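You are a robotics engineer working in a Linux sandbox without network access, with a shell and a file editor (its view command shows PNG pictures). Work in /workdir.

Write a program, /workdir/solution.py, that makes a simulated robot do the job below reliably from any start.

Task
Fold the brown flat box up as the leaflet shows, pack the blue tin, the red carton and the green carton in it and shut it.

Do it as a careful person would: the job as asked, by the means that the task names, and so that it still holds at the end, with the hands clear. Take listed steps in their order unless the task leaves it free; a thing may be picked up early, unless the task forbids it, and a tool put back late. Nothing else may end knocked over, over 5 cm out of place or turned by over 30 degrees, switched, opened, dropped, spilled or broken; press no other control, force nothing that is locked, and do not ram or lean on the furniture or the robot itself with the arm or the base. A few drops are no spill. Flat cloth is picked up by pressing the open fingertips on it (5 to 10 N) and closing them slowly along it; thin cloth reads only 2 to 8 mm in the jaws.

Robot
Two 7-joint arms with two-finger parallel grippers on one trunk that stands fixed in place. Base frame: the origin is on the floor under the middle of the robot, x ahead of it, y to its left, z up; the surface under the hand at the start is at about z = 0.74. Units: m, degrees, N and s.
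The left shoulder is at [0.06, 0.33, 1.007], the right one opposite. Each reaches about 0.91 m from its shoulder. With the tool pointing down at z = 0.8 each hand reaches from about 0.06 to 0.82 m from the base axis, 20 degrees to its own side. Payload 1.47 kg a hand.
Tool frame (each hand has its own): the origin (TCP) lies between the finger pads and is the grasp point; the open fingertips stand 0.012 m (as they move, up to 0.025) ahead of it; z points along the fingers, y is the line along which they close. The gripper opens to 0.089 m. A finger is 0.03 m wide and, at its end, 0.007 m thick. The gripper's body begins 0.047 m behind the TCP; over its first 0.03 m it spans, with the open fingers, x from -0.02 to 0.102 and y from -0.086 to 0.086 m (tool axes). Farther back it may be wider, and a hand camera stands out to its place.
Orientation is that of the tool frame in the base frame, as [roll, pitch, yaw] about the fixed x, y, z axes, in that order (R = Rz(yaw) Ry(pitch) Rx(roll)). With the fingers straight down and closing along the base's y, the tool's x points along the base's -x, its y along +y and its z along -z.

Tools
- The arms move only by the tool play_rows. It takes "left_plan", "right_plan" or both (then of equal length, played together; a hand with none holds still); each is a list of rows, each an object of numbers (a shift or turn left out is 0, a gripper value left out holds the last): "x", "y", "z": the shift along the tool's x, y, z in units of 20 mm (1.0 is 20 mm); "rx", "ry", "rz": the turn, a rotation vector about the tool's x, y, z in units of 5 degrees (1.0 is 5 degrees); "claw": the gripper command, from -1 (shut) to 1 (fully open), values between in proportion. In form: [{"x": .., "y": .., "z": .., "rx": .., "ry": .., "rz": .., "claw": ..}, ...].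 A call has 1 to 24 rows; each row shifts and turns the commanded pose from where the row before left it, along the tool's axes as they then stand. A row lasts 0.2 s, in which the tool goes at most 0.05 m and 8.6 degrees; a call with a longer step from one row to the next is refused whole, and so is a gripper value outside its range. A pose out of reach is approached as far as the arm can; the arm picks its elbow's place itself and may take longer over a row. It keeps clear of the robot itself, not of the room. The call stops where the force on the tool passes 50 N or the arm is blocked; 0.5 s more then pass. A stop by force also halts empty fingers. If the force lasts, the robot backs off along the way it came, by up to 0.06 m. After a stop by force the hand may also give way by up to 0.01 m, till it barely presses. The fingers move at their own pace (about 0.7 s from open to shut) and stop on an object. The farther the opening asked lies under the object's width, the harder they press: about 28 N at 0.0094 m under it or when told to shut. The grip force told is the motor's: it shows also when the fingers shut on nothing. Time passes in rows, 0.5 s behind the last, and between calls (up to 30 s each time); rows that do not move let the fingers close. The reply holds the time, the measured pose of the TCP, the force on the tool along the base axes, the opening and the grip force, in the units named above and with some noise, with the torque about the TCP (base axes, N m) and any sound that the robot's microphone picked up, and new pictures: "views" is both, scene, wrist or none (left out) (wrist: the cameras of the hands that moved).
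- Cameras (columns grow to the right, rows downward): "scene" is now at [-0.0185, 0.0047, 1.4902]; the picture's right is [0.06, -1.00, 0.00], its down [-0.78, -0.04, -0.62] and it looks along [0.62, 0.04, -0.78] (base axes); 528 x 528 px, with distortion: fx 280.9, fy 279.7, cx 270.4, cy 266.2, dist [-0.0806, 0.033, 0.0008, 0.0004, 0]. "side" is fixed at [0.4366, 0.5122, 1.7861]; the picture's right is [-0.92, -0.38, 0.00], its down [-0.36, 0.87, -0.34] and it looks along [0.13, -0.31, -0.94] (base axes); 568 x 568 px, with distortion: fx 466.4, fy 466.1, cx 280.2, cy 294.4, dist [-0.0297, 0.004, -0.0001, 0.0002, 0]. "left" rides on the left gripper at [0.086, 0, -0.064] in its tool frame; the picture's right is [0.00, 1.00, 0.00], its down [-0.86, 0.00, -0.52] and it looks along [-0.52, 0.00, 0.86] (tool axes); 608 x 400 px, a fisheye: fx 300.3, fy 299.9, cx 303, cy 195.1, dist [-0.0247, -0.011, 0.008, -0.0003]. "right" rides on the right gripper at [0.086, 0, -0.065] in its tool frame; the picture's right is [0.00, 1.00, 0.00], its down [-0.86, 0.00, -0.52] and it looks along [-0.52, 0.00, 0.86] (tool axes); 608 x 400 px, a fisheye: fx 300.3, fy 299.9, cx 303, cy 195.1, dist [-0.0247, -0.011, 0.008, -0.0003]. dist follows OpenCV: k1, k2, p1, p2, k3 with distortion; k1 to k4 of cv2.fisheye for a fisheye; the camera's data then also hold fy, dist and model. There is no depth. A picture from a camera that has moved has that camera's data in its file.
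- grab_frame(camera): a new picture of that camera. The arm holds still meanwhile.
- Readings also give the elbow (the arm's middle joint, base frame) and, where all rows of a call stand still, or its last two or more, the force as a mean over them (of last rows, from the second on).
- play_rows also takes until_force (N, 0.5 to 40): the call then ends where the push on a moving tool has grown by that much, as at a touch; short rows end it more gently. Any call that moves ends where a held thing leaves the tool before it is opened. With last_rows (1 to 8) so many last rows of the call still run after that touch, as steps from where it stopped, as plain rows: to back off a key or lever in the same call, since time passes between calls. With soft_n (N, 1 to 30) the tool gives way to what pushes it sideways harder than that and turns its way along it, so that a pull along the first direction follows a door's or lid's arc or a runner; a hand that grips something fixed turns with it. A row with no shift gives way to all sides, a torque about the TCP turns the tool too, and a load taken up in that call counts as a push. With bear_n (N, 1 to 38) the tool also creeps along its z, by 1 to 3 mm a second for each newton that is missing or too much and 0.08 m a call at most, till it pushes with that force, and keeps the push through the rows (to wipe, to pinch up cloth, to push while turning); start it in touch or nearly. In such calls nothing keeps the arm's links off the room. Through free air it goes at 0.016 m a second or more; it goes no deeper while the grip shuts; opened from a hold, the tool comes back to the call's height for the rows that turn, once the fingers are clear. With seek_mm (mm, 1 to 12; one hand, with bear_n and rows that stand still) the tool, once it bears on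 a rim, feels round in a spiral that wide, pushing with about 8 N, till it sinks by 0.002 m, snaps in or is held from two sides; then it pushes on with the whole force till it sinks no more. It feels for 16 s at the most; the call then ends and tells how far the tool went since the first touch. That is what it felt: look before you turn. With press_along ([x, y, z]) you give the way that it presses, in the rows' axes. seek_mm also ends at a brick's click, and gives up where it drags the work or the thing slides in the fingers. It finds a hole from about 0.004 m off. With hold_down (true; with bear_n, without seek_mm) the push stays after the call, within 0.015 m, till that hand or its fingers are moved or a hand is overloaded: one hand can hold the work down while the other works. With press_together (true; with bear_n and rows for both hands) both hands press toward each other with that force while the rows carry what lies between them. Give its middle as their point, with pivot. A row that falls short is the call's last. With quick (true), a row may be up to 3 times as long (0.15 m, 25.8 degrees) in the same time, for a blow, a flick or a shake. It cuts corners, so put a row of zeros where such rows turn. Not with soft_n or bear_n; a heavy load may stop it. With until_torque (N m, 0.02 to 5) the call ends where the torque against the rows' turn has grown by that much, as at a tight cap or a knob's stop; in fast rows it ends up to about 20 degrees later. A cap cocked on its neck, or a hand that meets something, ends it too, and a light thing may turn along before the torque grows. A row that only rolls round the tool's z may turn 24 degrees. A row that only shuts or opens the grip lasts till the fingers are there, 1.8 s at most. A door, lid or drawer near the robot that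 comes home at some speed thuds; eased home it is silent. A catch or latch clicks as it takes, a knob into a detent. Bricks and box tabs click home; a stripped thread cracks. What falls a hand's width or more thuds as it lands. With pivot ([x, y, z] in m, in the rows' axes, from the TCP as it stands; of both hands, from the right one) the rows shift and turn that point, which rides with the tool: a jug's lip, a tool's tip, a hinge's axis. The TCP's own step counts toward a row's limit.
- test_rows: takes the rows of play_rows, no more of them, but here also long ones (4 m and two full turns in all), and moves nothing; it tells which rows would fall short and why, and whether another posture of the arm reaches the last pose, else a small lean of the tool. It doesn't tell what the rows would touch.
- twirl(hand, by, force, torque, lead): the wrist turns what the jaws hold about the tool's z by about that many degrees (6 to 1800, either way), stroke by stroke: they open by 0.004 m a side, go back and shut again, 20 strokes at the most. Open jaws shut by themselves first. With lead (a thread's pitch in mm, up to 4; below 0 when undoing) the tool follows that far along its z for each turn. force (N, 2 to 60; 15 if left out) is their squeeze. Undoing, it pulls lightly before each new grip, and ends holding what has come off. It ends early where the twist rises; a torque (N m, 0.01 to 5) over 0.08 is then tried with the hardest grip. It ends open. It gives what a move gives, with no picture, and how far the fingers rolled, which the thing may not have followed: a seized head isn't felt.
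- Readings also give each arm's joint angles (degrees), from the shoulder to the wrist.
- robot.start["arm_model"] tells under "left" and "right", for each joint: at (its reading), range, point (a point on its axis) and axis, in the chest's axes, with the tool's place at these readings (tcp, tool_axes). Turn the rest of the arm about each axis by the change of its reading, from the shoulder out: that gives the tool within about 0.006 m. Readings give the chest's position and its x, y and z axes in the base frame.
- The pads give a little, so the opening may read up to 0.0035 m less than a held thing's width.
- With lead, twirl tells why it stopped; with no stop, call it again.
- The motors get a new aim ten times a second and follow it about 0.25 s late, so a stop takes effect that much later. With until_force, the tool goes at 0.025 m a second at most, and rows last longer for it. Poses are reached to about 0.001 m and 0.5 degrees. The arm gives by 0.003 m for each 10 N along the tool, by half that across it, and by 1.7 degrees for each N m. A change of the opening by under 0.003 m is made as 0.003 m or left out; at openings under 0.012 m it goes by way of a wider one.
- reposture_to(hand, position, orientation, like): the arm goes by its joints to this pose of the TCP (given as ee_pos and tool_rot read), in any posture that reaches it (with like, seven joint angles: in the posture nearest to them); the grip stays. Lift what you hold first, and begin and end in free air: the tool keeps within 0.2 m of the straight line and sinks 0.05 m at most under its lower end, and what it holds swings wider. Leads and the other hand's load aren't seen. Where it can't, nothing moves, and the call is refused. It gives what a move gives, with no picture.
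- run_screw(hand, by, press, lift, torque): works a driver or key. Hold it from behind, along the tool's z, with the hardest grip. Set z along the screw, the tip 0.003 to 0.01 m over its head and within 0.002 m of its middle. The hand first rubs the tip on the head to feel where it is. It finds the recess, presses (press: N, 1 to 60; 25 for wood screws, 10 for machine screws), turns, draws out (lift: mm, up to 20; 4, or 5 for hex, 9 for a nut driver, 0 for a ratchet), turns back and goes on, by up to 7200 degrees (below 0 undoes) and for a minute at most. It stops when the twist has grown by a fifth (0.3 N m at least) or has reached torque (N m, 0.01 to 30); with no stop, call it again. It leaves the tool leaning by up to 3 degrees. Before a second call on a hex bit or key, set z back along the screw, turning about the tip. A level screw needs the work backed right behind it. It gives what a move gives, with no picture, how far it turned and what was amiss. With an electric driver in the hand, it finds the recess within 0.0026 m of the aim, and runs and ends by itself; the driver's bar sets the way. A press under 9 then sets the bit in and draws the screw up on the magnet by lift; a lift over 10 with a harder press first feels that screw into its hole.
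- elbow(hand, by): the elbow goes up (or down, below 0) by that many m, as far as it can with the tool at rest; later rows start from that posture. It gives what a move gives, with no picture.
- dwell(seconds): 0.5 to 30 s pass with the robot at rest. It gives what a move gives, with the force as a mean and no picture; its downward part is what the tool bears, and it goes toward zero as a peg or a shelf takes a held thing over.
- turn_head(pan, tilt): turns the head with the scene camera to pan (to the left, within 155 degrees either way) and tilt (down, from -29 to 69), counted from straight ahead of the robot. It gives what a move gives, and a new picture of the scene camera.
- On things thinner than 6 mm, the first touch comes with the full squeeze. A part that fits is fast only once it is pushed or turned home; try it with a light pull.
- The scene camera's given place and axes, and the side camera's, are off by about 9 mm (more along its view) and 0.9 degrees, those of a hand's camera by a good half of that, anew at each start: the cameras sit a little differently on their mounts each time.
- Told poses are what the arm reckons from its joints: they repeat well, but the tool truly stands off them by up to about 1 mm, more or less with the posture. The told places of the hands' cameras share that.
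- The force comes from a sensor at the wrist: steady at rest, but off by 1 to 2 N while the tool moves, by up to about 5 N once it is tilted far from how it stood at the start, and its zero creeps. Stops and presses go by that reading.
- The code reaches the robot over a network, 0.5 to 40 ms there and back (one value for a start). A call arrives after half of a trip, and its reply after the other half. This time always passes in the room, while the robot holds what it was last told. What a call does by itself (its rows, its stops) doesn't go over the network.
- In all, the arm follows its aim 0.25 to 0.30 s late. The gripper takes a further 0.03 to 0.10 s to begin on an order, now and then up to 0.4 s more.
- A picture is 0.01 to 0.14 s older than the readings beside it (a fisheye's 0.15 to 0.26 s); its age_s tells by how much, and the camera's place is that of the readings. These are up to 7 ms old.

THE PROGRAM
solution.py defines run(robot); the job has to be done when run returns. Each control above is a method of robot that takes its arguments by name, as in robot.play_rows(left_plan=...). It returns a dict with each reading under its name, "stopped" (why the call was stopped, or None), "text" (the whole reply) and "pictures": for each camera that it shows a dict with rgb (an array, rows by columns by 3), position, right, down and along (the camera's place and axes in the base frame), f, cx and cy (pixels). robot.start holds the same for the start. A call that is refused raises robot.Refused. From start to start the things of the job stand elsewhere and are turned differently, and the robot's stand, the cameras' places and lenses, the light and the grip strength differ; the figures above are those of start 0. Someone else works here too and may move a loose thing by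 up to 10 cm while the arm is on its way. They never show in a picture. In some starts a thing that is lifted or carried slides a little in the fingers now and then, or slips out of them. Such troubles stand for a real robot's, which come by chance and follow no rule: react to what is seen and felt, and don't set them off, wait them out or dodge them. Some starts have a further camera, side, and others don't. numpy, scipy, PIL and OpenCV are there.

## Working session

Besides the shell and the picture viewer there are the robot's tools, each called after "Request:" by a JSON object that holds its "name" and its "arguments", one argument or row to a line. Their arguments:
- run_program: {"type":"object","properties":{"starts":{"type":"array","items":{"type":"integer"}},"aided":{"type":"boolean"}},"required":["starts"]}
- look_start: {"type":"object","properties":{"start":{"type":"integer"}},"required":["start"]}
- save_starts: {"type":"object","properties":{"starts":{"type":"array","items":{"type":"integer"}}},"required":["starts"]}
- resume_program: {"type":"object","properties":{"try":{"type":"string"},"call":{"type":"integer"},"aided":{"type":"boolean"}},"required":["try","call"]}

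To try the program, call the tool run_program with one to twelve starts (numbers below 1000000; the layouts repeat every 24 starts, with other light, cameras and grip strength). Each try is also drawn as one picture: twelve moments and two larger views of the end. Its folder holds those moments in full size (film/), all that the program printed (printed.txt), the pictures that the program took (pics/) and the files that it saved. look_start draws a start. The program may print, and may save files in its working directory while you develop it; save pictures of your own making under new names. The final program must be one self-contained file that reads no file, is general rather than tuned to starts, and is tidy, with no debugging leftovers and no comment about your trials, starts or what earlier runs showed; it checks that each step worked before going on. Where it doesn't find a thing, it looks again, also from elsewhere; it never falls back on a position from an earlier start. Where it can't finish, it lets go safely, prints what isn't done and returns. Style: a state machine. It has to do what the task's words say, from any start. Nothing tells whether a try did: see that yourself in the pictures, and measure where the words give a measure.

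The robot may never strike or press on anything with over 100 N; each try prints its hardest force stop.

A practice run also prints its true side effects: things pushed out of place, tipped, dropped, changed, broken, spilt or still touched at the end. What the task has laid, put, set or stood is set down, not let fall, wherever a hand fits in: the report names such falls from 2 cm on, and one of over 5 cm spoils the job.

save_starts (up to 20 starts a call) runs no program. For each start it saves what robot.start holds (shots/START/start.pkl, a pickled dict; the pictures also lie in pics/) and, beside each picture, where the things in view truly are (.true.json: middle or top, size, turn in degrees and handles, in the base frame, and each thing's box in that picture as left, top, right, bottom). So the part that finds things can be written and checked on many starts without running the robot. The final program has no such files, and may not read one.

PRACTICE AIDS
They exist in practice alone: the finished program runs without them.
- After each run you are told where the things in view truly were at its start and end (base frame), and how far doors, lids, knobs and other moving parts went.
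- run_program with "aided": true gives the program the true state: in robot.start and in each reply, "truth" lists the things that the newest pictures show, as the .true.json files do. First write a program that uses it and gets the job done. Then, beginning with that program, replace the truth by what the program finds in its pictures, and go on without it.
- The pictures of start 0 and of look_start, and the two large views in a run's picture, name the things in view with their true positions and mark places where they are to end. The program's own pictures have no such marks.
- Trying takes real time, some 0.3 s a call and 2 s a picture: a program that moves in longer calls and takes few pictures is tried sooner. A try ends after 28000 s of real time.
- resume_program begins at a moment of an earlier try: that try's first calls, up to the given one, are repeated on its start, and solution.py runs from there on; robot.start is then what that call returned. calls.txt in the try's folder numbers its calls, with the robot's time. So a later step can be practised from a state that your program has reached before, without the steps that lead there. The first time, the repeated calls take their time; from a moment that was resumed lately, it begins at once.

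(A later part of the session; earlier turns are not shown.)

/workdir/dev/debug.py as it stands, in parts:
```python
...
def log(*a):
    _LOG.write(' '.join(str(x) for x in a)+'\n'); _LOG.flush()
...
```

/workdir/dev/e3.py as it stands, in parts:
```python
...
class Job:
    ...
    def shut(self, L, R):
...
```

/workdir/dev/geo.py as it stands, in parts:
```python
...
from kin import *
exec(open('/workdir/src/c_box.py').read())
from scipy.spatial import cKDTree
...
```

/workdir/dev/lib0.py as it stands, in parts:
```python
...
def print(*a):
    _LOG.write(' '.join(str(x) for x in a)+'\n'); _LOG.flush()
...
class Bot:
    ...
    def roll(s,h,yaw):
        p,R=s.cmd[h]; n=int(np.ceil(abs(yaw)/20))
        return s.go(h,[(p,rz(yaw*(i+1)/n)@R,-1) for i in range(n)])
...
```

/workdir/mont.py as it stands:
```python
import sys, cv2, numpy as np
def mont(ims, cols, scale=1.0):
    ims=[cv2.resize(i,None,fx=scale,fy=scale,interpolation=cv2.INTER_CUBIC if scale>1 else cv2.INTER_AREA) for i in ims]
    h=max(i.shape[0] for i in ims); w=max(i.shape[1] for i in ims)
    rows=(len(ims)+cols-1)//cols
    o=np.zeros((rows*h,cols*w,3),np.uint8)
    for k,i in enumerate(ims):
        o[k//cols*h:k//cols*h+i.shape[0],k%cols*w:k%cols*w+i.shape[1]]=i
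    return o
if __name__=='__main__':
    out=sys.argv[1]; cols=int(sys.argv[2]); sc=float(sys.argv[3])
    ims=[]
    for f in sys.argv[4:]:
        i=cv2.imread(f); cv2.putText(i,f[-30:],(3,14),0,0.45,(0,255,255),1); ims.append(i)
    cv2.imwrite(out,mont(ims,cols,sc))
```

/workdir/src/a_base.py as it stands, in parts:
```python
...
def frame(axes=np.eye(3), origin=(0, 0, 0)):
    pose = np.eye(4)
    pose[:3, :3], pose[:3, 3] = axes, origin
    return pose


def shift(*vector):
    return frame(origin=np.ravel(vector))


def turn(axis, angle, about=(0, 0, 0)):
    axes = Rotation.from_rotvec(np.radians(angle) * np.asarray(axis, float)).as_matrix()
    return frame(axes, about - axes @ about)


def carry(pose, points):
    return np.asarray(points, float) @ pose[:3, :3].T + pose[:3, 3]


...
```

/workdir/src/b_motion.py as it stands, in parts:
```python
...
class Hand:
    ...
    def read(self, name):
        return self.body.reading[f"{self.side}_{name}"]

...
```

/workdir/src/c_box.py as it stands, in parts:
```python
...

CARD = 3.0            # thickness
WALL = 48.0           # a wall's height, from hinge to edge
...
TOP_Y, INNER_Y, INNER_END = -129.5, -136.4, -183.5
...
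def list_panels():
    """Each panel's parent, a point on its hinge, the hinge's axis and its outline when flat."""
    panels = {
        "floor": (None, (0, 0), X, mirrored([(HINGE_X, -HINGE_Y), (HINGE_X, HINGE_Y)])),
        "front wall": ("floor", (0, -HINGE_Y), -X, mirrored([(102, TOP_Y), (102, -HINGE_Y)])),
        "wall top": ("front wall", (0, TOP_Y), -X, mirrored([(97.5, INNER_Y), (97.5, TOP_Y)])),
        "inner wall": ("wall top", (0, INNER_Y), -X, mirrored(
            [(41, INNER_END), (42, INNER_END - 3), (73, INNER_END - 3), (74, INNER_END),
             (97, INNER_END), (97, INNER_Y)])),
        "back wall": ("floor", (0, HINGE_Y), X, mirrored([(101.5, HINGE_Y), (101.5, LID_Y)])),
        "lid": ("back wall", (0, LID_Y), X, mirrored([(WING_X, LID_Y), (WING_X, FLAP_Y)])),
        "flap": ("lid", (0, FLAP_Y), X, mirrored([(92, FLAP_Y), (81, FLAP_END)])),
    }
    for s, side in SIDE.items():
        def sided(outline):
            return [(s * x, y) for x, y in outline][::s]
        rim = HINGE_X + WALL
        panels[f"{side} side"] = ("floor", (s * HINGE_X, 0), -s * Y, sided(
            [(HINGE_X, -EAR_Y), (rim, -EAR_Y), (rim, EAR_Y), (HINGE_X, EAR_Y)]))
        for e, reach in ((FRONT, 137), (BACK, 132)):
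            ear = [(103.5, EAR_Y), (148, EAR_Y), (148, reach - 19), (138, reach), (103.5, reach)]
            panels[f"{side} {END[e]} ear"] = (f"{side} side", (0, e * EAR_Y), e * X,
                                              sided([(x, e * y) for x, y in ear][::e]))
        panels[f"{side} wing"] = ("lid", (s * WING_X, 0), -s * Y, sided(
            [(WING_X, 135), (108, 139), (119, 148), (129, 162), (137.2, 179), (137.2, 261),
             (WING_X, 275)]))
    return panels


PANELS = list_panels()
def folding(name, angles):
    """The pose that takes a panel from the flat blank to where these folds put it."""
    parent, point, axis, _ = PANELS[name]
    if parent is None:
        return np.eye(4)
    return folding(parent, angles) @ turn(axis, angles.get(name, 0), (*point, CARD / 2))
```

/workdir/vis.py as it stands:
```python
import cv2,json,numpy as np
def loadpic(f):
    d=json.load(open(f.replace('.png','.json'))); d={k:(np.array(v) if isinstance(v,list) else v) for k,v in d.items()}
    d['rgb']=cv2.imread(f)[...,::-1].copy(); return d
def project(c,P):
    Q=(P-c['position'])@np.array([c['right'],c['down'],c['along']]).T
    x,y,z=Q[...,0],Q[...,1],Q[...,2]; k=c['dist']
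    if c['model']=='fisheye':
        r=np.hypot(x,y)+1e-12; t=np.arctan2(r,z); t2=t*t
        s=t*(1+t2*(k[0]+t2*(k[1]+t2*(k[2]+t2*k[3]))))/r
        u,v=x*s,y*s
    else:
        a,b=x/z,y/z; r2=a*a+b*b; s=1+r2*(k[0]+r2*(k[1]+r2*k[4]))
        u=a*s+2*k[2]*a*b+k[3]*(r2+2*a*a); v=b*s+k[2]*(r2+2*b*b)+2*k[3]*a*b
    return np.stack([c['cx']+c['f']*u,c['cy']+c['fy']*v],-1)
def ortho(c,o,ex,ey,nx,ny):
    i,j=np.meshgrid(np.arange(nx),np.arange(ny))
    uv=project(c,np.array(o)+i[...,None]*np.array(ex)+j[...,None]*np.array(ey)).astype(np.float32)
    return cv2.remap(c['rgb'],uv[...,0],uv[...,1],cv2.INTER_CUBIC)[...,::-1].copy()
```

```bash
cd /workdir && ./L - "real|^\[" | cut -c1-150 | head -90
```

```text
## /workdir/runs/036_start0
[60.7, -51.7, -36.3, 128.6, -27.8, 96.1, -146.9] [69.4, -57.5, -38.9, 128.1, -32.7, 100.3, -140.9]
[-39.8, -34.8, -3.0, 139.3, -1.9, 75.3, 58.5] [-0.0371, 0.2529, 1.278]
[-35.5, -43.2, 0.9, 144.3, 0.6, 78.7, 65.0] [-0.0719, -0.235, 1.2561]
[-27.8, 3.6, 19.6, 112.3, -1.3, 64.4, 98.0] [30.5, 63.5, 30.6, 19.8, -27.4, 99.1, 107.0]
[-25.1, 20.3, 30.7, 98.4, -11.4, 64.5, -10.0] [-2.1, 56.0, 81.5, 83.5, -55.0, 86.4, -125.8]
real 51
## /workdir/runs/036_start12
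[30.9, -40.5, -20.8, 130.5, -13.1, 87.9, -164.7] [64.2, -53.9, -37.5, 128.5, -29.8, 97.7, -144.6]
[-40.8, -34.7, -2.3, 139.2, -1.3, 75.3, 57.7] [-0.0351, 0.2509, 1.278]
[-34.9, -43.1, 0.4, 144.3, 0.2, 78.6, 65.6] [-0.0729, -0.237, 1.257]
[-20.2, -36.0, 20.7, 146.4, 13.1, 68.3, 66.8] [-27.2, -40.3, 67.4, 126.0, 38.2, 75.9, 118.0]
[10.4, -21.8, 11.2, 142.8, 5.0, 58.9, -31.6] [18.8, -0.7, 56.4, 122.0, 1.1, 58.4, -100.5]
real 47
## /workdir/runs/036_start14
[16.1, -37.4, -10.9, 130.4, -6.6, 86.5, -172.2] [65.2, -54.3, -37.7, 128.3, -30.3, 98.3, -143.9]
[-41.1, -34.3, -2.0, 138.9, -1.2, 75.6, 57.6] [-0.033, 0.251, 1.279]
[-34.9, -42.9, 0.5, 144.1, 0.3, 78.8, 65.6] [-0.0721, -0.2372, 1.257]
[-25.3, -37.1, 24.3, 146.3, 15.4, 68.9, 82.7] [-27.6, 2.4, 73.3, 115.4, -2.2, 64.0, 122.7]
[1.7, -16.7, 15.3, 138.2, 5.0, 58.0, -17.6] [10.8, -6.0, 52.9, 125.7, 5.8, 58.1, -133.2]
real 48
## /workdir/runs/036_start15
[21.0, -38.5, -14.4, 130.6, -8.8, 87.0, -169.8] [-49.8, -46.4, 31.4, 129.4, 22.1, 92.3, 153.9]
[-40.4, -34.6, -2.6, 139.1, -1.4, 75.4, 57.9] [-0.035, 0.2518, 1.2781]
[-35.4, -42.7, 0.8, 144.0, 0.6, 78.8, 65.0] [-0.07, -0.2369, 1.258]
[-20.6, -29.0, 31.1, 139.8, 15.8, 66.4, 84.6] [-24.1, -23.1, 57.3, 128.2, 21.1, 66.2, 108.4]
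[1.2, -8.6, 25.8, 130.2, 4.3, 57.8, -16.7] [33.0, -14.1, 28.9, 135.1, 7.7, 57.6, -126.7]
real 42
## /workdir/runs/036_start17
[31.0, -40.5, -20.7, 130.4, -13.2, 88.0, -164.7] [65.5, -54.8, -37.8, 128.4, -30.5, 98.3, -143.5]
[-41.0, -34.6, -2.3, 139.2, -1.2, 75.4, 57.8] [-0.0341, 0.2511, 1.2781]
[-35.8, -42.8, 1.1, 144.0, 0.8, 78.8, 65.0] [-0.069, -0.2348, 1.2581]
[-24.6, -21.7, 19.9, 136.6, 8.1, 64.3, 70.3] [-58.6, -16.7, 100.8, 111.2, 17.8, 66.8, 125.3]
[-2.0, -10.6, 14.7, 132.7, 3.1, 57.9, -34.2] [-73.3, -11.3, 138.4, 111.2, 8.5, 60.7, -119.1]
real 46
## /workdir/runs/036_start18
[31.3, -40.5, -20.9, 130.4, -13.3, 88.1, -164.5] [64.3, -54.0, -37.5, 128.4, -29.8, 97.7, -144.4]
[-41.1, -34.6, -2.1, 139.1, -1.1, 75.3, 57.3] [-0.034, 0.25, 1.2779]
[-34.8, -43.0, 0.3, 144.2, 0.4, 78.7, 65.4] [-0.0721, -0.2379, 1.2571]
[-16.3, 4.0, 21.7, 112.3, -1.7, 64.0, 48.9] [156.6, -37.3, -84.7, 112.6, -38.4, 75.3, -148.2]
[-14.7, 2.7, 24.6, 115.4, -1.3, 62.4, 9.2] [175.4, -43.6, -93.7, 102.4, -44.3, 78.3, -103.8]
real 48
## /workdir/runs/036_start2
[65.3, -54.6, -37.8, 128.4, -30.3, 98.1, -143.7] [42.6, -43.8, -27.7, 129.9, -18.6, 90.2, -158.3]
[-39.7, -34.4, -3.2, 139.0, -1.8, 75.6, 58.3] [-0.0361, 0.254, 1.278]
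[-36.0, -42.7, 1.4, 144.0, 0.7, 78.8, 64.9] [-0.0689, -0.2349, 1.258]
[-28.1, -4.4, 27.6, 121.0, 1.9, 62.6, 107.1] [18.4, 51.6, 35.6, 45.3, -27.1, 88.9, 104.0]
[-25.8, 17.3, 38.8, 104.1, -12.4, 62.8, 1.0] [-12.8, 55.7, 86.6, 92.8, -56.0, 85.4, -131.0]
real 47
## /workdir/runs/036_start23
[30.8, -40.4, -20.6, 130.5, -13.1, 88.0, -164.7] [77.5, -62.9, -40.5, 127.2, -36.8, 105.1, -134.8]
[-41.0, -34.6, -2.3, 139.1, -1.0, 75.4, 57.4] [-0.0339, 0.2511, 1.278]
[-35.5, -42.8, 0.9, 144.1, 0.6, 78.7, 65.0] [-0.07, -0.236, 1.258]
[-17.8, -22.0, 26.9, 136.2, 10.7, 64.3, 66.8] [-25.9, -45.8, 62.0, 131.1, 40.2, 78.4, 122.4]
[5.3, -10.6, 21.7, 132.6, 4.5, 57.8, -36.5] [20.4, -3.0, 51.0, 123.8, 2.6, 58.1, -94.2]
real 47
## /workdir/runs/036_start4
[31.0, -40.5, -20.8, 130.5, -13.2, 88.0, -164.7] [65.3, -54.4, -37.8, 128.3, -30.3, 98.2, -143.9]
[-41.4, -34.6, -1.8, 139.2, -1.0, 75.4, 57.4] [-0.0331, 0.2501, 1.278]
[-35.7, -43.0, 1.0, 144.2, 0.9, 78.7, 65.0] [-0.0709, -0.2351, 1.257]
[-23.9, -40.5, 26.0, 147.8, 17.4, 70.6, 87.7] [-22.8, -1.0, 64.9, 117.2, 1.2, 63.1, 113.9]
[2.6, -16.9, 16.9, 138.3, 5.6, 58.3, -11.7] [17.3, -10.7, 44.0, 130.1, 8.7, 58.1, -141.3]
real 48
## /workdir/runs/036_start5
[29.2, -39.6, -19.6, 130.3, -12.4, 87.7, -165.6] [72.8, -59.5, -39.8, 127.7, -34.3, 102.1, -138.3]
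[-40.7, -34.5, -2.5, 139.0, -1.3, 75.5, 57.6] [-0.0339, 0.2521, 1.278]
[-34.9, -43.0, 0.5, 144.1, 0.3, 78.8, 65.3] [-0.0721, -0.2369, 1.257]
[-29.0, -32.9, 48.0, 136.3, 25.7, 69.4, 122.2] [-7.6, 15.2, 37.0, 100.9, -9.9, 67.5, 84.2]
[-17.6, 3.5, 47.7, 119.1, -3.1, 58.7, 24.7] [-7.8, -17.6, 40.7, 135.2, 13.3, 59.0, 166.6]
real 42
## /workdir/runs/036_start6
[31.2, -40.3, -21.1, 130.3, -13.3, 88.1, -164.9] [63.6, -53.8, -37.2, 128.7, -29.5, 97.5, -144.9]
[-40.7, -34.7, -2.5, 139.2, -1.3, 75.3, 57.6] [-0.035, 0.251, 1.2781]
[-34.8, -43.0, 0.5, 144.2, 0.2, 78.6, 65.4] [-0.0721, -0.237, 1.2571]
[-15.7, -13.1, 19.8, 129.4, 5.1, 63.3, 47.6] [73.0, -6.9, -9.6, 123.5, -1.0, 63.4, -172.2]
[15.8, -12.4, 5.8, 134.8, 1.4, 57.6, -58.2] [82.1, 18.6, -8.0, 97.2, 2.8, 64.5, -73.2]
real 53
## /workdir/runs/036_start9
[31.3, -40.4, -21.0, 130.3, -13.3, 88.1, -164.5] [65.3, -54.5, -37.8, 128.3, -30.3, 98.2, -143.7]
[-41.0, -34.7, -2.2, 139.3, -1.0, 75.3, 57.1] [-0.0348, 0.2501, 1.2782]
[-35.7, -42.9, 0.9, 144.1, 0.8, 78.7, 64.8] [-0.07, -0.2351, 1.2569]
[-18.4, -24.7, 20.3, 139.0, 8.8, 64.8, 56.9] [-29.2, -51.7, 68.8, 124.4, 47.3, 83.4, 131.4]
[9.1, -18.0, 12.4, 139.7, 4.2, 58.1, -45.8] [-49.0, -15.8, 120.5, 111.0, 15.5, 62.0, -87.6]
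real 49
```

```bash
cd /workdir
cat > dev/data.py <<'E'
import pickle,glob,cv2,numpy as np
def load(run):
    S=pickle.load(open(glob.glob(f'/workdir/runs/{run}/**/shots.pkl',recursive=True)[0],'rb'))
    for s in S: s['pic']['rgb']=cv2.imdecode(s['pic']['rgb'],1)
    return S
E
python3 - <<'E'
import sys; sys.path.insert(0,'dev'); from data import *; from mont import mont
ims=[]
for s in (0,12):
    S=load(f'036_start{s}'); ims+=[x['pic']['rgb'][:,:,::-1][:400] if x['camera']!='scene' else x['pic']['rgb'][64:464,:,::-1] for x in S[:1]+S[1:2]+S[3:]]
cv2.imwrite('v/a.png',mont(ims,3,0.85))
E
```

```text
(no output)
```

View /workdir/v/a.png

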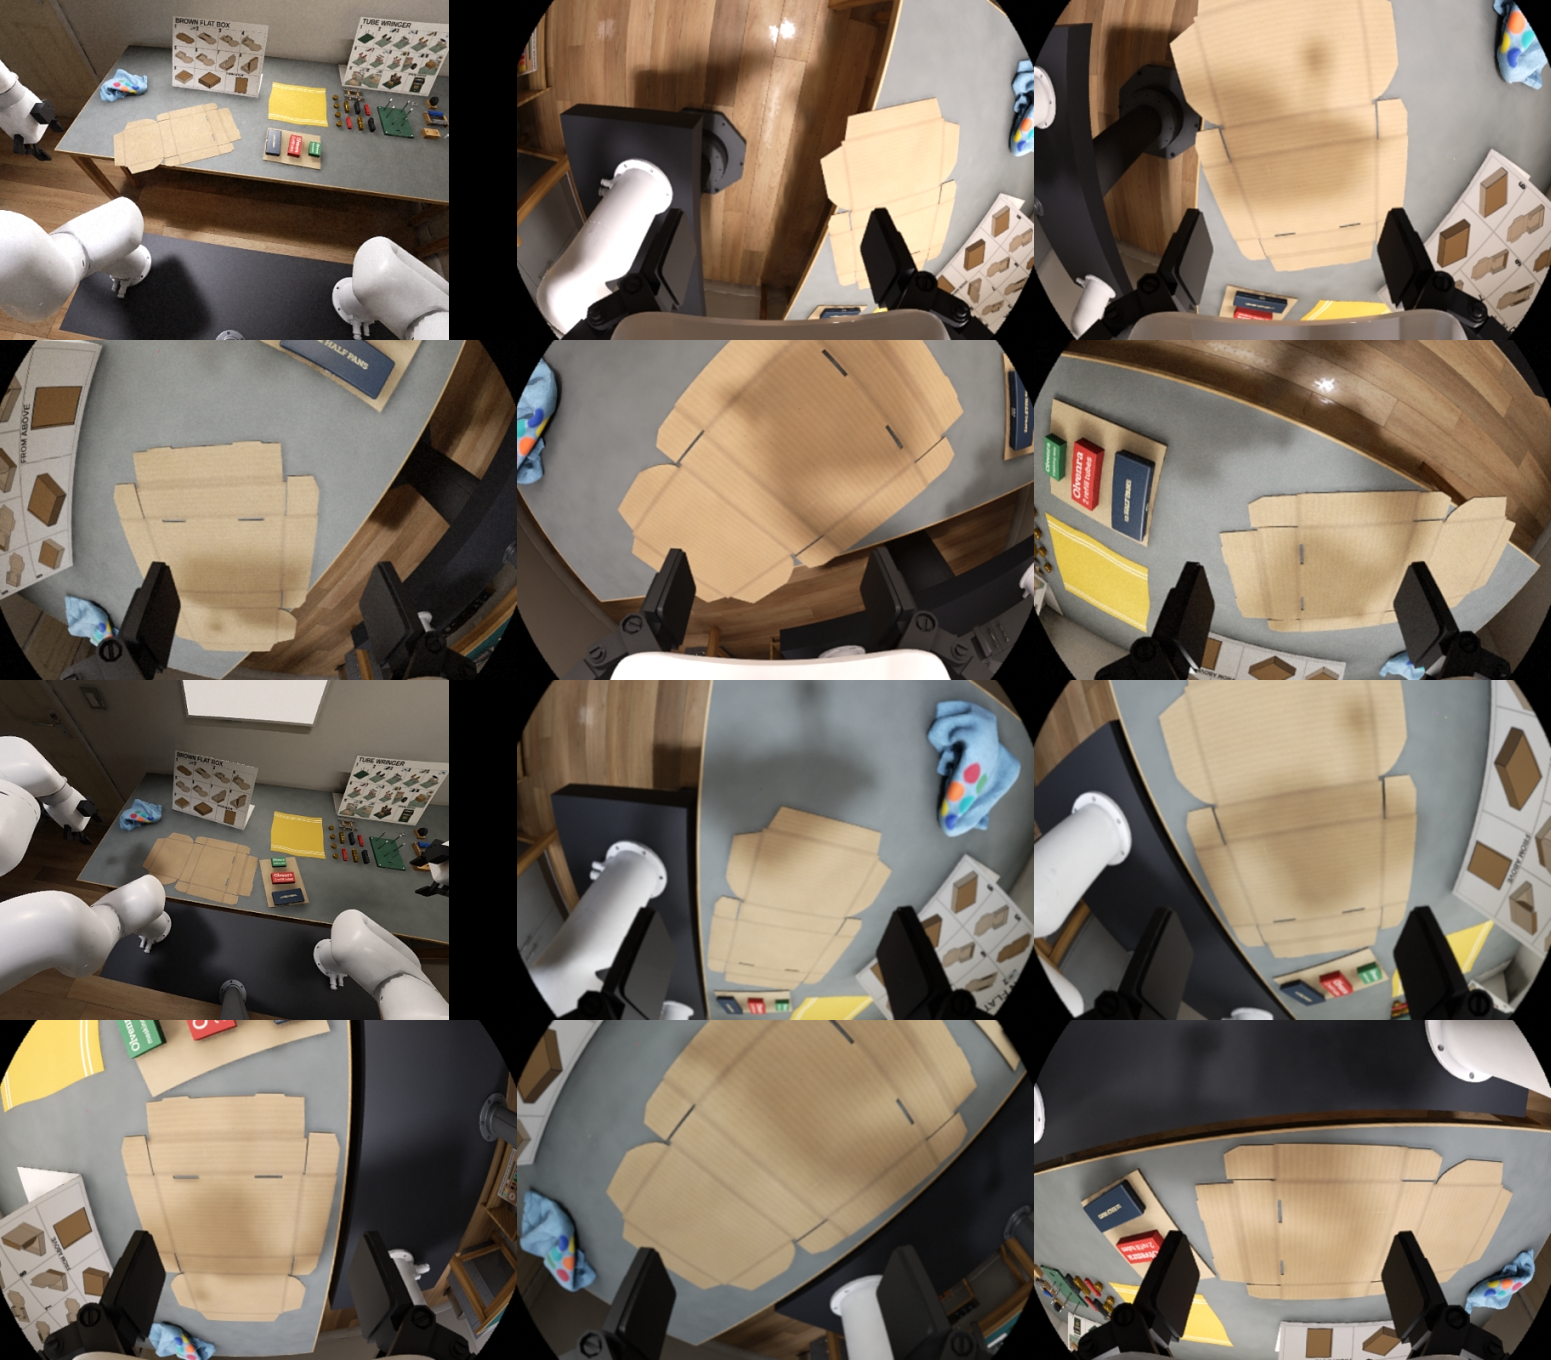

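```bash
cd /workdir
cat > src/d_sight.py <<'E'


# ------------------------------------------------------------------- sight

class View:
    """A picture, and the camera that took it."""

    def __init__(self, camera, picture):
        self.camera, self.lens = camera, picture
        self.pose = frame(np.column_stack([picture[axis] for axis in ("right", "down", "along")]),
                          1000 * np.array(picture["position"]))
        self.colour = cv2.GaussianBlur(picture["rgb"].astype(np.float32), (0, 0), 0.8)
        self.light = self.colour.mean(axis=2)
        self.warmth = (self.colour[..., 0] - self.colour[..., 2]) / (3 * self.light + 15)

    def project(self, points, mount):
        """The pixels of some points, with the camera shifted and turned on its mount."""
        pose = self.pose @ frame(Rotation.from_rotvec(np.radians(mount[3:])).as_matrix(), mount[:3])
        x, y, z = np.moveaxis(carry(np.linalg.inv(pose), points), -1, 0)
        lens, k = self.lens, self.lens["dist"]
        if lens["model"] == "fisheye":
            radius = np.hypot(x, y) + 1e-9
            angle = np.minimum(np.arctan2(radius, z), 1.5)
            scale = angle * np.polyval([*k[3::-1], 1], angle ** 2) / radius
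            u, v = x * scale, y * scale
        else:
            a, b = np.clip([x, y] / np.maximum(z, 1), -2, 2)
            square = a * a + b * b
            scale = np.polyval([k[4], k[1], k[0], 1], square)
            u = a * scale + 2 * k[2] * a * b + k[3] * (square + 2 * a * a)
            v = b * scale + 2 * k[3] * a * b + k[2] * (square + 2 * b * b)
        return np.stack([lens["cx"] + lens["f"] * u, lens["cy"] + lens["fy"] * v], axis=-1)


def sample(image, pixels):
    """An image's values at a grid of pixels; zero outside it."""
    return cv2.remap(image, pixels.astype(np.float32), None, cv2.INTER_LINEAR)
E
cat > dev/vlib.py <<'E'
import sys,time; sys.path.insert(0,'/workdir/dev'); sys.path.insert(0,'/workdir')
for f in ('a_base','b_motion','c_box','d_sight'): exec(compile(open(f'/workdir/src/{f}.py').read(),f'/workdir/src/{f}.py','exec'))
from data import load
from mont import mont
np.set_printoptions(precision=2,suppress=True,linewidth=200)
def truebox(truth):
    T={t['name']:t for t in truth}; P=[];Q=[]
    for k,p in (('left side',(-101.5,0)),('right side',(101.5,0)),('front wall',(0,-81.6)),('back wall',(0,81.6))):
        if 'brown flat box '+k in T: P.append(p); Q.append(np.array(T['brown flat box '+k]['pivot'][:2])*1000)
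    b=T['brown flat box']; P.append((0,0)); Q.append(np.array(b['centre'][:2])*1000)
    P=np.array(P,float);Q=np.array(Q); p=P-P.mean(0); q=Q-Q.mean(0)
    yaw=np.degrees(np.arctan2((p[:,0]*q[:,1]-p[:,1]*q[:,0]).sum(),(p*q).sum())) if len(P)>2 else b['yaw']
    return np.r_[Q.mean(0)-turn(Z,yaw)[:2,:2]@P.mean(0),yaw]
S12=(0,2,4,5,6,9,12,14,15,17,18,23)
E
python3 - <<'E'
import sys; sys.path.insert(0,'dev'); from vlib import *
ims=[]
xs,ys=np.arange(1000,100,-4.),np.arange(760,-460,-4.)
G=np.stack([*np.meshgrid(xs,ys,indexing='ij'),np.full((len(xs),len(ys)),741.)],-1)
for s in (0,4,6,12,15,18):
    d=load(f'036_start{s}')[0]; v=View('scene',d['pic']); uv=v.project(G,np.zeros(6))
    c=sample(v.colour,uv); w=sample(v.warmth,uv); l=np.log(sample(v.light,uv)+5)
    g=np.hypot(cv2.Sobel(l,-1,1,0),cv2.Sobel(l,-1,0,1))/8
    ims+=[c[...,::-1].astype(np.uint8),cv2.applyColorMap(np.clip((w+.1)*500,0,255).astype(np.uint8),cv2.COLORMAP_TURBO)]
cv2.imwrite('v/a.png',mont(ims,4,1.2))
E
```

```text
(no output)
```

View /workdir/v/a.png

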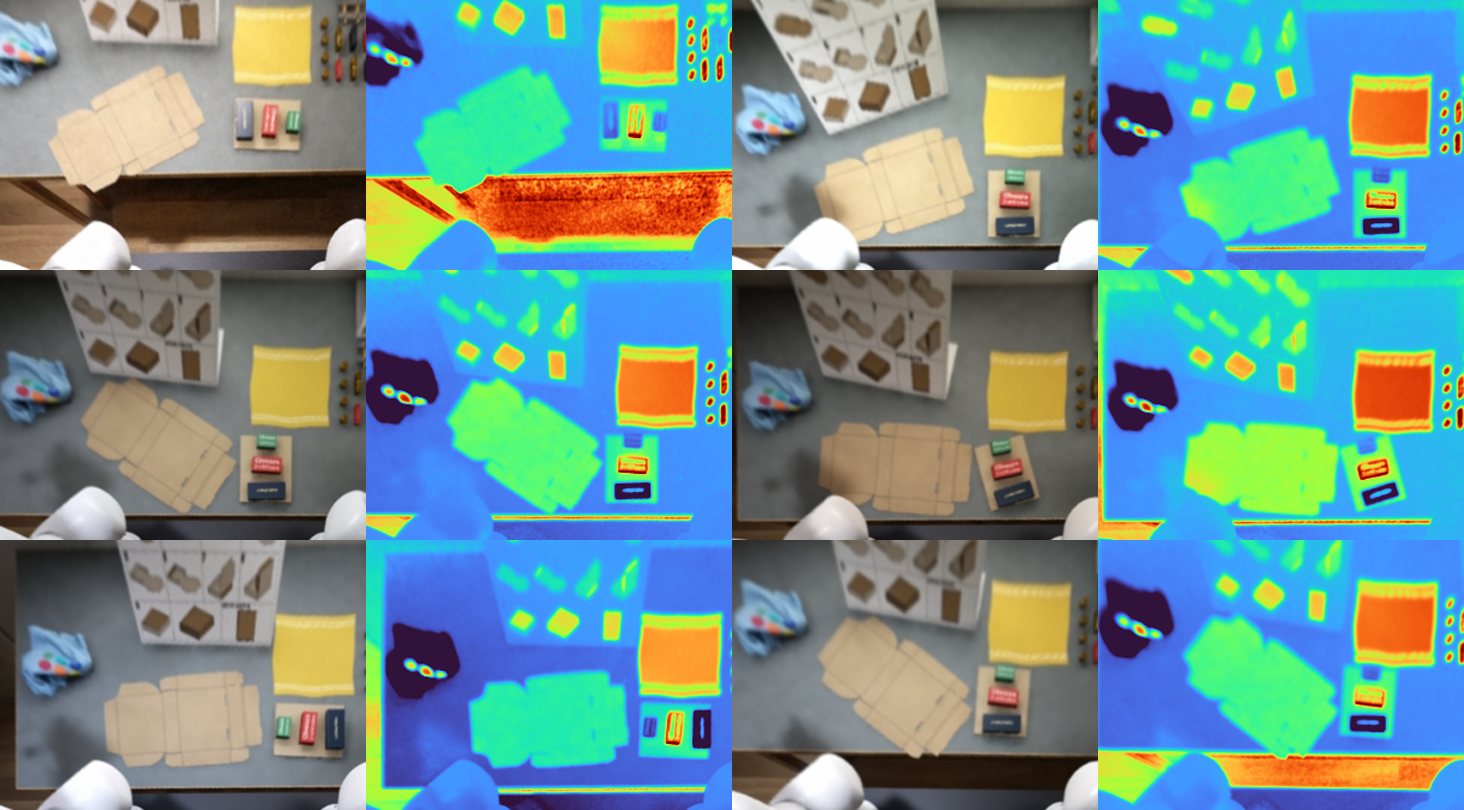

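```bash
cd /workdir
python3 - <<'E'
s=open('/workdir/src/c_box.py').read()
s=s.replace('''CARD = 3.0            # thickness''','''TABLE = 740.0         # the height of its top
CARD = 3.0            # thickness''')
s=s.replace('''[(41, INNER_END), (42, INNER_END - 3), (73, INNER_END - 3), (74, INNER_END),''','''[(41, INNER_END), (42, INNER_END - 2), (73, INNER_END - 2), (74, INNER_END),''')
s+='''

def standing(state):
    """The box's frame. A state holds its x, y and yaw, and the folds by their panels' names."""
    return shift(state["x"], state["y"], TABLE) @ turn(Z, state["yaw"])


def list_rim():
    """Points along all panels' outlines: their panels, places and outlines' directions."""
    rim = []
    for number, (_, _, _, outline) in enumerate(PANELS.values()):
        corners = np.array([(*corner, CARD / 2) for corner in outline])
        for start, end in zip(corners, np.roll(corners, -1, axis=0)):
            length = np.linalg.norm(end - start)
            for part in np.linspace(0, 1, int(length / 7) + 1, endpoint=False):
                along = (end - start) / length
                rim.append((number, start + part * (end - start), along * (part > 0)))
    return [np.array(column) for column in zip(*rim)]


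RIM_PANEL, RIM, RIM_ALONG = list_rim()


def folded(state, panels, points):
    """Where points of the flat blank, each on the panel with that number, are in a state."""
    poses = standing(state) @ np.array([folding(name, state) for name in PANELS])
    return np.einsum("nij,...nj->...ni", poses[panels, :3, :3], points) + poses[panels, :3, 3]
'''
open('/workdir/src/c_box.py','w').write(s)
E
cat >> src/d_sight.py <<'E'


class Sight:
    """Finds the box in pictures by the edges of its card against things of a cooler colour."""

    def __init__(self):
        self.mounts = {camera: np.zeros(6) for camera in ("left", "right", "scene")}

    def silhouette(self, view, state):
        """The rim's points that are seen against the background, their pixels and normals."""
        layers = RIM + np.array([-1, 0, 1])[:, None, None] * Z * CARD / 2
        pixels = view.project(folded(state, RIM_PANEL, np.r_[layers, [RIM + RIM_ALONG]]),
                              self.mounts[view.camera])
        covered = np.zeros(view.light.shape, np.uint8)
        for number in range(len(PANELS)):
            for outline in pixels[:3, RIM_PANEL == number]:
                cv2.fillPoly(covered, [np.int32(16 * outline)], 1, shift=4)
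        along = pixels[3] - pixels[1]
        length = np.linalg.norm(along, axis=1, keepdims=True)
        size = np.array(covered.shape[::-1])
        found = []
        for side in (-1, 1):
            normal = side * along[:, ::-1] * (1, -1) / np.maximum(length, 1e-6)
            outer = np.argmax((pixels[:3] * normal).sum(axis=2), axis=0), np.arange(len(RIM))
            edge = pixels[outer]
            beside = sample(covered, edge[:, None] + normal[:, None] * np.c_[[2.5, 5, 8]])
            keep = ((length[:, 0] > 0.1) & ~beside.any(axis=1)
                    & (edge > 8).all(axis=1) & (edge < size - 8).all(axis=1))
            found.append((RIM_PANEL[keep], layers[outer][keep], edge[keep], normal[keep]))
        return [np.concatenate(column) for column in zip(*found)]

    def match(self, view, state, reach):
        """The edges in the picture that lie within some pixels of the box's silhouette.

        Also gives the panels of all the silhouette's points that nothing black hides.
        """
        panels, points, pixels, normals = self.silhouette(view, state)
        offsets = np.arange(-reach - 3, reach + 3.1, 0.5)
        line = pixels[:, None] + normals[:, None] * offsets[:, None]
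        if not len(line):
            return panels, points, pixels, normals, panels
        warmth, light = sample(view.warmth, line), sample(view.light, line)
        middle = offsets[4:-4]
        lit = np.minimum(light[:, :-8], light[:, 8:]) > 0.4 * np.percentile(light[:, 0], 60)
        drop = (warmth[:, 1:-7] - warmth[:, 7:-1]) * lit
        best = np.argmax((drop * np.exp(-0.5 * (middle / reach) ** 2))[:, 1:-1], axis=1) + 1
        before, peak, after = (drop[np.arange(len(best)), best + step] for step in (-1, 0, 1))
        offset = middle[best] + (before - after) / np.minimum(before - 2 * peak + after, -1e-6) / 4
        keep = (peak > 0.025) & (peak >= before) & (peak >= after) & (np.minimum(before, after) > 0)
        return (panels[keep], points[keep], (pixels + normals * offset[:, None])[keep],
                normals[keep], panels[lit[:, len(middle) // 2]])

    def misses(self, view, state, matched):
        """By how many pixels the silhouette passes the edges that were matched to it."""
        panels, points, pixels, normals, _ = matched
        seen = view.project(folded(state, panels, points), self.mounts[view.camera])
        return ((seen - pixels) * normals).sum(axis=1)

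    def solve(self, views, matches, state, guess, doubts, scale, cameras=()):
        """Adjusts the doubted parts of the state, and some cameras' mounts, to matched edges."""
        names = list(doubts)
        expected = np.r_[[guess[name] for name in names], np.zeros(6 * len(cameras))]
        spread = np.r_[list(doubts.values()), np.tile([6, 6, 6, 0.6, 0.6, 0.6], len(cameras))]

        def misses(values):
            state.update(zip(names, values))
            self.mounts.update(zip(cameras, values[len(names):].reshape(-1, 6)))
            return np.concatenate([self.misses(view, state, matched)
                                   for view, matched in zip(views, matches)])

        values = np.concatenate([[state[name] for name in names], *map(self.mounts.get, cameras)])
        start = misses(values)
        slope = np.column_stack([misses(values + step) - start
                                 for step in 0.01 * np.diag(spread)]) / 0.01
        step, rest = np.zeros(len(values)), (expected - values) / spread
        for width in (4 * scale, 2 * scale, scale, scale):
            weighted = slope.T / (1 + ((start + slope @ step) / width) ** 2) / (1 + scale) ** 2
            stiffness = weighted @ slope + np.eye(len(values))
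            step = np.linalg.solve(stiffness, rest - weighted @ start)
        misses(values + step * spread)

    def fit(self, views, guess, doubts, reaches=(24, 16, 10, 6, 4, 3)):
        """The state near a guess that suits the pictures best."""
        state = dict(guess)
        for reach in reaches:
            matches = [self.match(view, state, reach) for view in views]
            self.solve(views, matches, state, guess, doubts, reach / 5)
        return state

    def support(self, views, state, names=PANELS):
        """How many points of these panels' silhouettes lie on edges, and what share that is."""
        numbers = [list(PANELS).index(name) for name in names]
        hits = total = 0
        for view in views:
            matched = self.match(view, state, 3)
            hits += np.isin(matched[0][abs(self.misses(view, state, matched)) < 1.5], numbers).sum()
            total += np.isin(matched[4], numbers).sum()
        return hits, hits / max(total, 1)

    def calibrate(self, views, guess):
        """Finds how the cameras sit on their mounts, from several views of the flat blank."""
        doubts = {"x": 30, "y": 30, "yaw": 5}
        cameras = sorted({view.camera for view in views})
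        matches = [self.match(view, self.fit([view], guess, doubts, (36, 24, 16, 10, 6)), 5)
                   for view in views]
        state = dict(guess)
        for reach in (6, 4, 3):
            self.solve(views, matches, state, guess, doubts, reach / 5, cameras)
            matches = [self.match(view, state, reach) for view in views]
        return state

    def from_above(self, view, image, height, middle, size, pitch):
        """An image laid out on a square of a level plane, and the places of its pixels."""
        steps = np.arange(-size / 2, size / 2, pitch)
        places = np.dstack(np.meshgrid(middle[0] + steps, middle[1] + steps, height, indexing="ij"))
        return sample(image, view.project(places, self.mounts[view.camera])), places

    def search_blank(self, view):
        """The flat blank's rough state, from the outline that suits the warm colours best."""
        pitch, half = 6, 60
        warmth, places = self.from_above(view, view.warmth, TABLE + CARD, (550, 200), 1500, pitch)
        table = np.percentile(warmth[half + 20:-half - 20, half:-half], 25)
        card = np.clip(np.minimum(warmth - table - 0.02, table + 0.28 - warmth) / 0.06, 0, 1)
        best = -1, None
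        for yaw in range(-180, 180, 3):
            shape = np.zeros((2 * half + 1,) * 2, np.float32)
            for _, _, _, outline in PANELS.values():
                corners = np.array(outline) @ turn(Z, yaw)[:2, :2].T / pitch + half
                cv2.fillPoly(shape, [np.int32(16 * corners[:, ::-1])], 1, shift=4)
            ring = cv2.dilate(shape, np.ones((9, 9))) - shape
            scores = cv2.matchTemplate(np.float32(card), shape / shape.sum() - ring / ring.sum(),
                                       cv2.TM_CCORR)
            _, score, _, (column, row) = cv2.minMaxLoc(scores)
            if score > best[0]:
                x, y, _ = places[row + half, column + half]
                best = score, dict(dict.fromkeys(PANELS, 0.0), x=x, y=y, yaw=yaw)
        return best[1]
E
cat > dev/t1.py <<'E'
from vlib import *
from vis import loadpic
import json
P=lambda s:np.array([s['x'],s['y'],s['yaw']])
res={}
for s in S12:
    S=load(f'036_start{s}'); V=[View(d['camera'],d['pic']) for d in S]; tb=truebox(S[0]['truth'])
    t=time.time(); sg=Sight(); g=sg.search_blank(V[0]); t1=time.time()-t
    vs=[V[0]]+V[3:]
    st=sg.calibrate(vs,g)
    print(s,P(g)-tb,P(st)-tb,[f'{h}/{f:.2f}' for h,f in (sg.support([v],st) for v in vs)],'R',sg.mounts['right'].round(1),f'{t1:.1f} {time.time()-t:.1f}')
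    for v in vs[1:]:
        m=sg.match(v,st,3); r=sg.misses(v,st,m)
        for p,q,e in zip(m[0],m[1],r): res.setdefault((p,round(q[0],1),round(q[1],1)),[]).append(e)
import pickle; pickle.dump(res,open('v/res.pkl','wb'))
for s in range(24):
    v=View('scene',loadpic(f'/workdir/shots/{s}/pics/000_scene.png')); tb=truebox(json.load(open(f'/workdir/shots/{s}/pics/000_scene.true.json'))['things'])
    print(s,(P(Sight().search_blank(v))-tb).round(),end=' ')
E
python3 dev/t1.py
```

```text
0 [-15.89   8.67   1.  ] [-0.77  0.82 -0.32] ['130/0.78', '100/0.75', '101/0.61', '93/0.62', '120/0.70'] R [-6.3 -0.9  1.7  0.5  0.2 -0.2] 0.1 0.5
2 [32.72  6.68  1.  ] [-0.5   0.49 -0.48] ['121/0.83', '88/0.69', '109/0.61', '75/0.66', '111/0.66'] R [-3.2 -6.5  6.6  0.1  0.4 -0.1] 0.1 0.5
4 [4. 7. 1.] [-1.    0.46  0.51] ['150/0.76', '127/0.82', '141/0.75', '111/0.73', '140/0.75'] R [ 0.1 -1.   1.8 -0.1  0.6 -0.1] 0.1 0.5
5 [-15.  18.  -2.] [-0.74  1.36  0.89] ['129/0.83', '104/0.78', '96/0.64', '87/0.70', '107/0.59'] R [-4.2 -6.2  7.3 -0.2  0.4 -0.4] 0.1 0.5
6 [ 3.93 15.88  1.  ] [0.84 1.85 0.24] ['185/0.93', '128/0.85', '142/0.75', '120/0.77', '147/0.80'] R [-3.5 -3.6 11.6 -0.2 -0.  -0.2] 0.1 0.5
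9 [-6. 19. -1.] [-0.25  1.18  0.24] ['160/0.83', '109/0.76', '161/0.86', '122/0.85', '149/0.81'] R [ 3.8  0.1 -4.5 -0.4  0.3  0.3] 0.1 0.5
12 [-10.94  -6.86  -1.  ] [0.73 0.38 0.09] ['152/0.77', '129/0.79', '155/0.82', '120/0.78', '152/0.82'] R [ 1.2  2.2  3.1 -0.6 -0.3 -0. ] 0.1 0.5
14 [13.63 -3.91 -2.  ] [-1.37 -0.13 -0.61] ['155/0.78', '125/0.84', '155/0.83', '112/0.73', '145/0.78'] R [1.6 0.4 1.5 0.4 0.1 0.5] 0.1 0.5
15 [-4. -7. -1.] [-0.35  0.61  0.02] ['176/0.88', '120/0.77', '151/0.80', '132/0.85', '155/0.84'] R [-1.8 -1.4  3.4 -0.2 -0.  -0.3] 0.1 0.5
17 [ 5.  -3.2  0. ] [ 0.42  1.22 -0.01] ['163/0.82', '132/0.81', '141/0.79', '112/0.76', '146/0.79'] R [-3.8  6.6  1.1  0.5  0.5 -0.1] 0.1 0.5
18 [20.97  1.04 -2.  ] [-0.75  0.06 -0.27] ['155/0.85', '110/0.82', '124/0.70', '121/0.80', '117/0.79'] R [-2.7  0.9 -3.8 -0.5  0.4 -0.4] 0.1 0.5
23 [  3. -12.  -2.] [0.46 0.41 0.55] ['143/0.80', '90/0.68', '128/0.69', '104/0.75', '124/0.75'] R [-0.7 -1.2  9.  -0.   0.1  0.3] 0.1 0.5
0 [-10.   9.   1.] 1 [  7. -10.  -0.] 2 [33.  1.  1.] 3 [ 0. -2. -1.] 4 [-2.  7.  1.] 5 [-3. 12. -2.] 6 [ 4. 10.  1.] 7 [4. 0. 1.] 8 [-7. -4. -0.] 9 [ 0. 19. -1.] 10 [16.  2. -1.] 11 [ 8. 11.  2.] 12 [-11.  -7.   2.] 13 [14. 40. -1.] 14 [ 8. -4.  1.] 15 [-10.  -7.  -1.] 16 [23.  1.  0.] 17 [ 5. -3. -0.] 18 [15. -5. -2.] 19 [ 8. -3.  0.] 20 [ 8. -7. -1.] 21 [12. -2. -1.] 22 [-11.  15.   1.] 23 [ -3. -12.  -2.] 
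```

```bash
cd /workdir && cat > dev/t2.py <<'E'
from vlib import *
# mean warmth of the blank in its own frame, over all starts, with the model outline
acc=0;cnt=0; k=3
xs,ys=np.arange(165,-165,-1/k),np.arange(335,-200,-1/k)
G=np.stack([*np.meshgrid(xs,ys,indexing='ij'),np.full((len(xs),len(ys)),2.2)],-1)
for s in S12:
    S=load(f'036_start{s}'); V=[View(d['camera'],d['pic']) for d in S]
    sg=Sight(); vs=[V[0]]+V[3:]; st=sg.calibrate(vs,sg.search_blank(V[0]))
    for v in vs[1:]:
        W=carry(standing(st),G); uv=v.project(W,sg.mounts[v.camera]); c=sample(v.lens['rgb'].astype(np.float32),uv)
        d=W-v.pose[:3,3]; w=(d[...,2]**2/(d**2).sum(2))**4*(c.mean(2)>70)
        acc=acc+c*w[...,None]; cnt=cnt+w
im=np.clip(acc/np.maximum(cnt,1e-9)[...,None],0,255).astype(np.uint8)[...,::-1].copy()
for n,(_,_,_,o) in PANELS.items():
    p=np.array([((335-y)*k,(165-x)*k) for x,y in o]); cv2.polylines(im,[np.int32(p*16)],True,(0,0,255),1,cv2.LINE_AA,4)
cv2.imwrite('v/a.png',im)
E
python3 dev/t2.py
```

```text
(no output)
```

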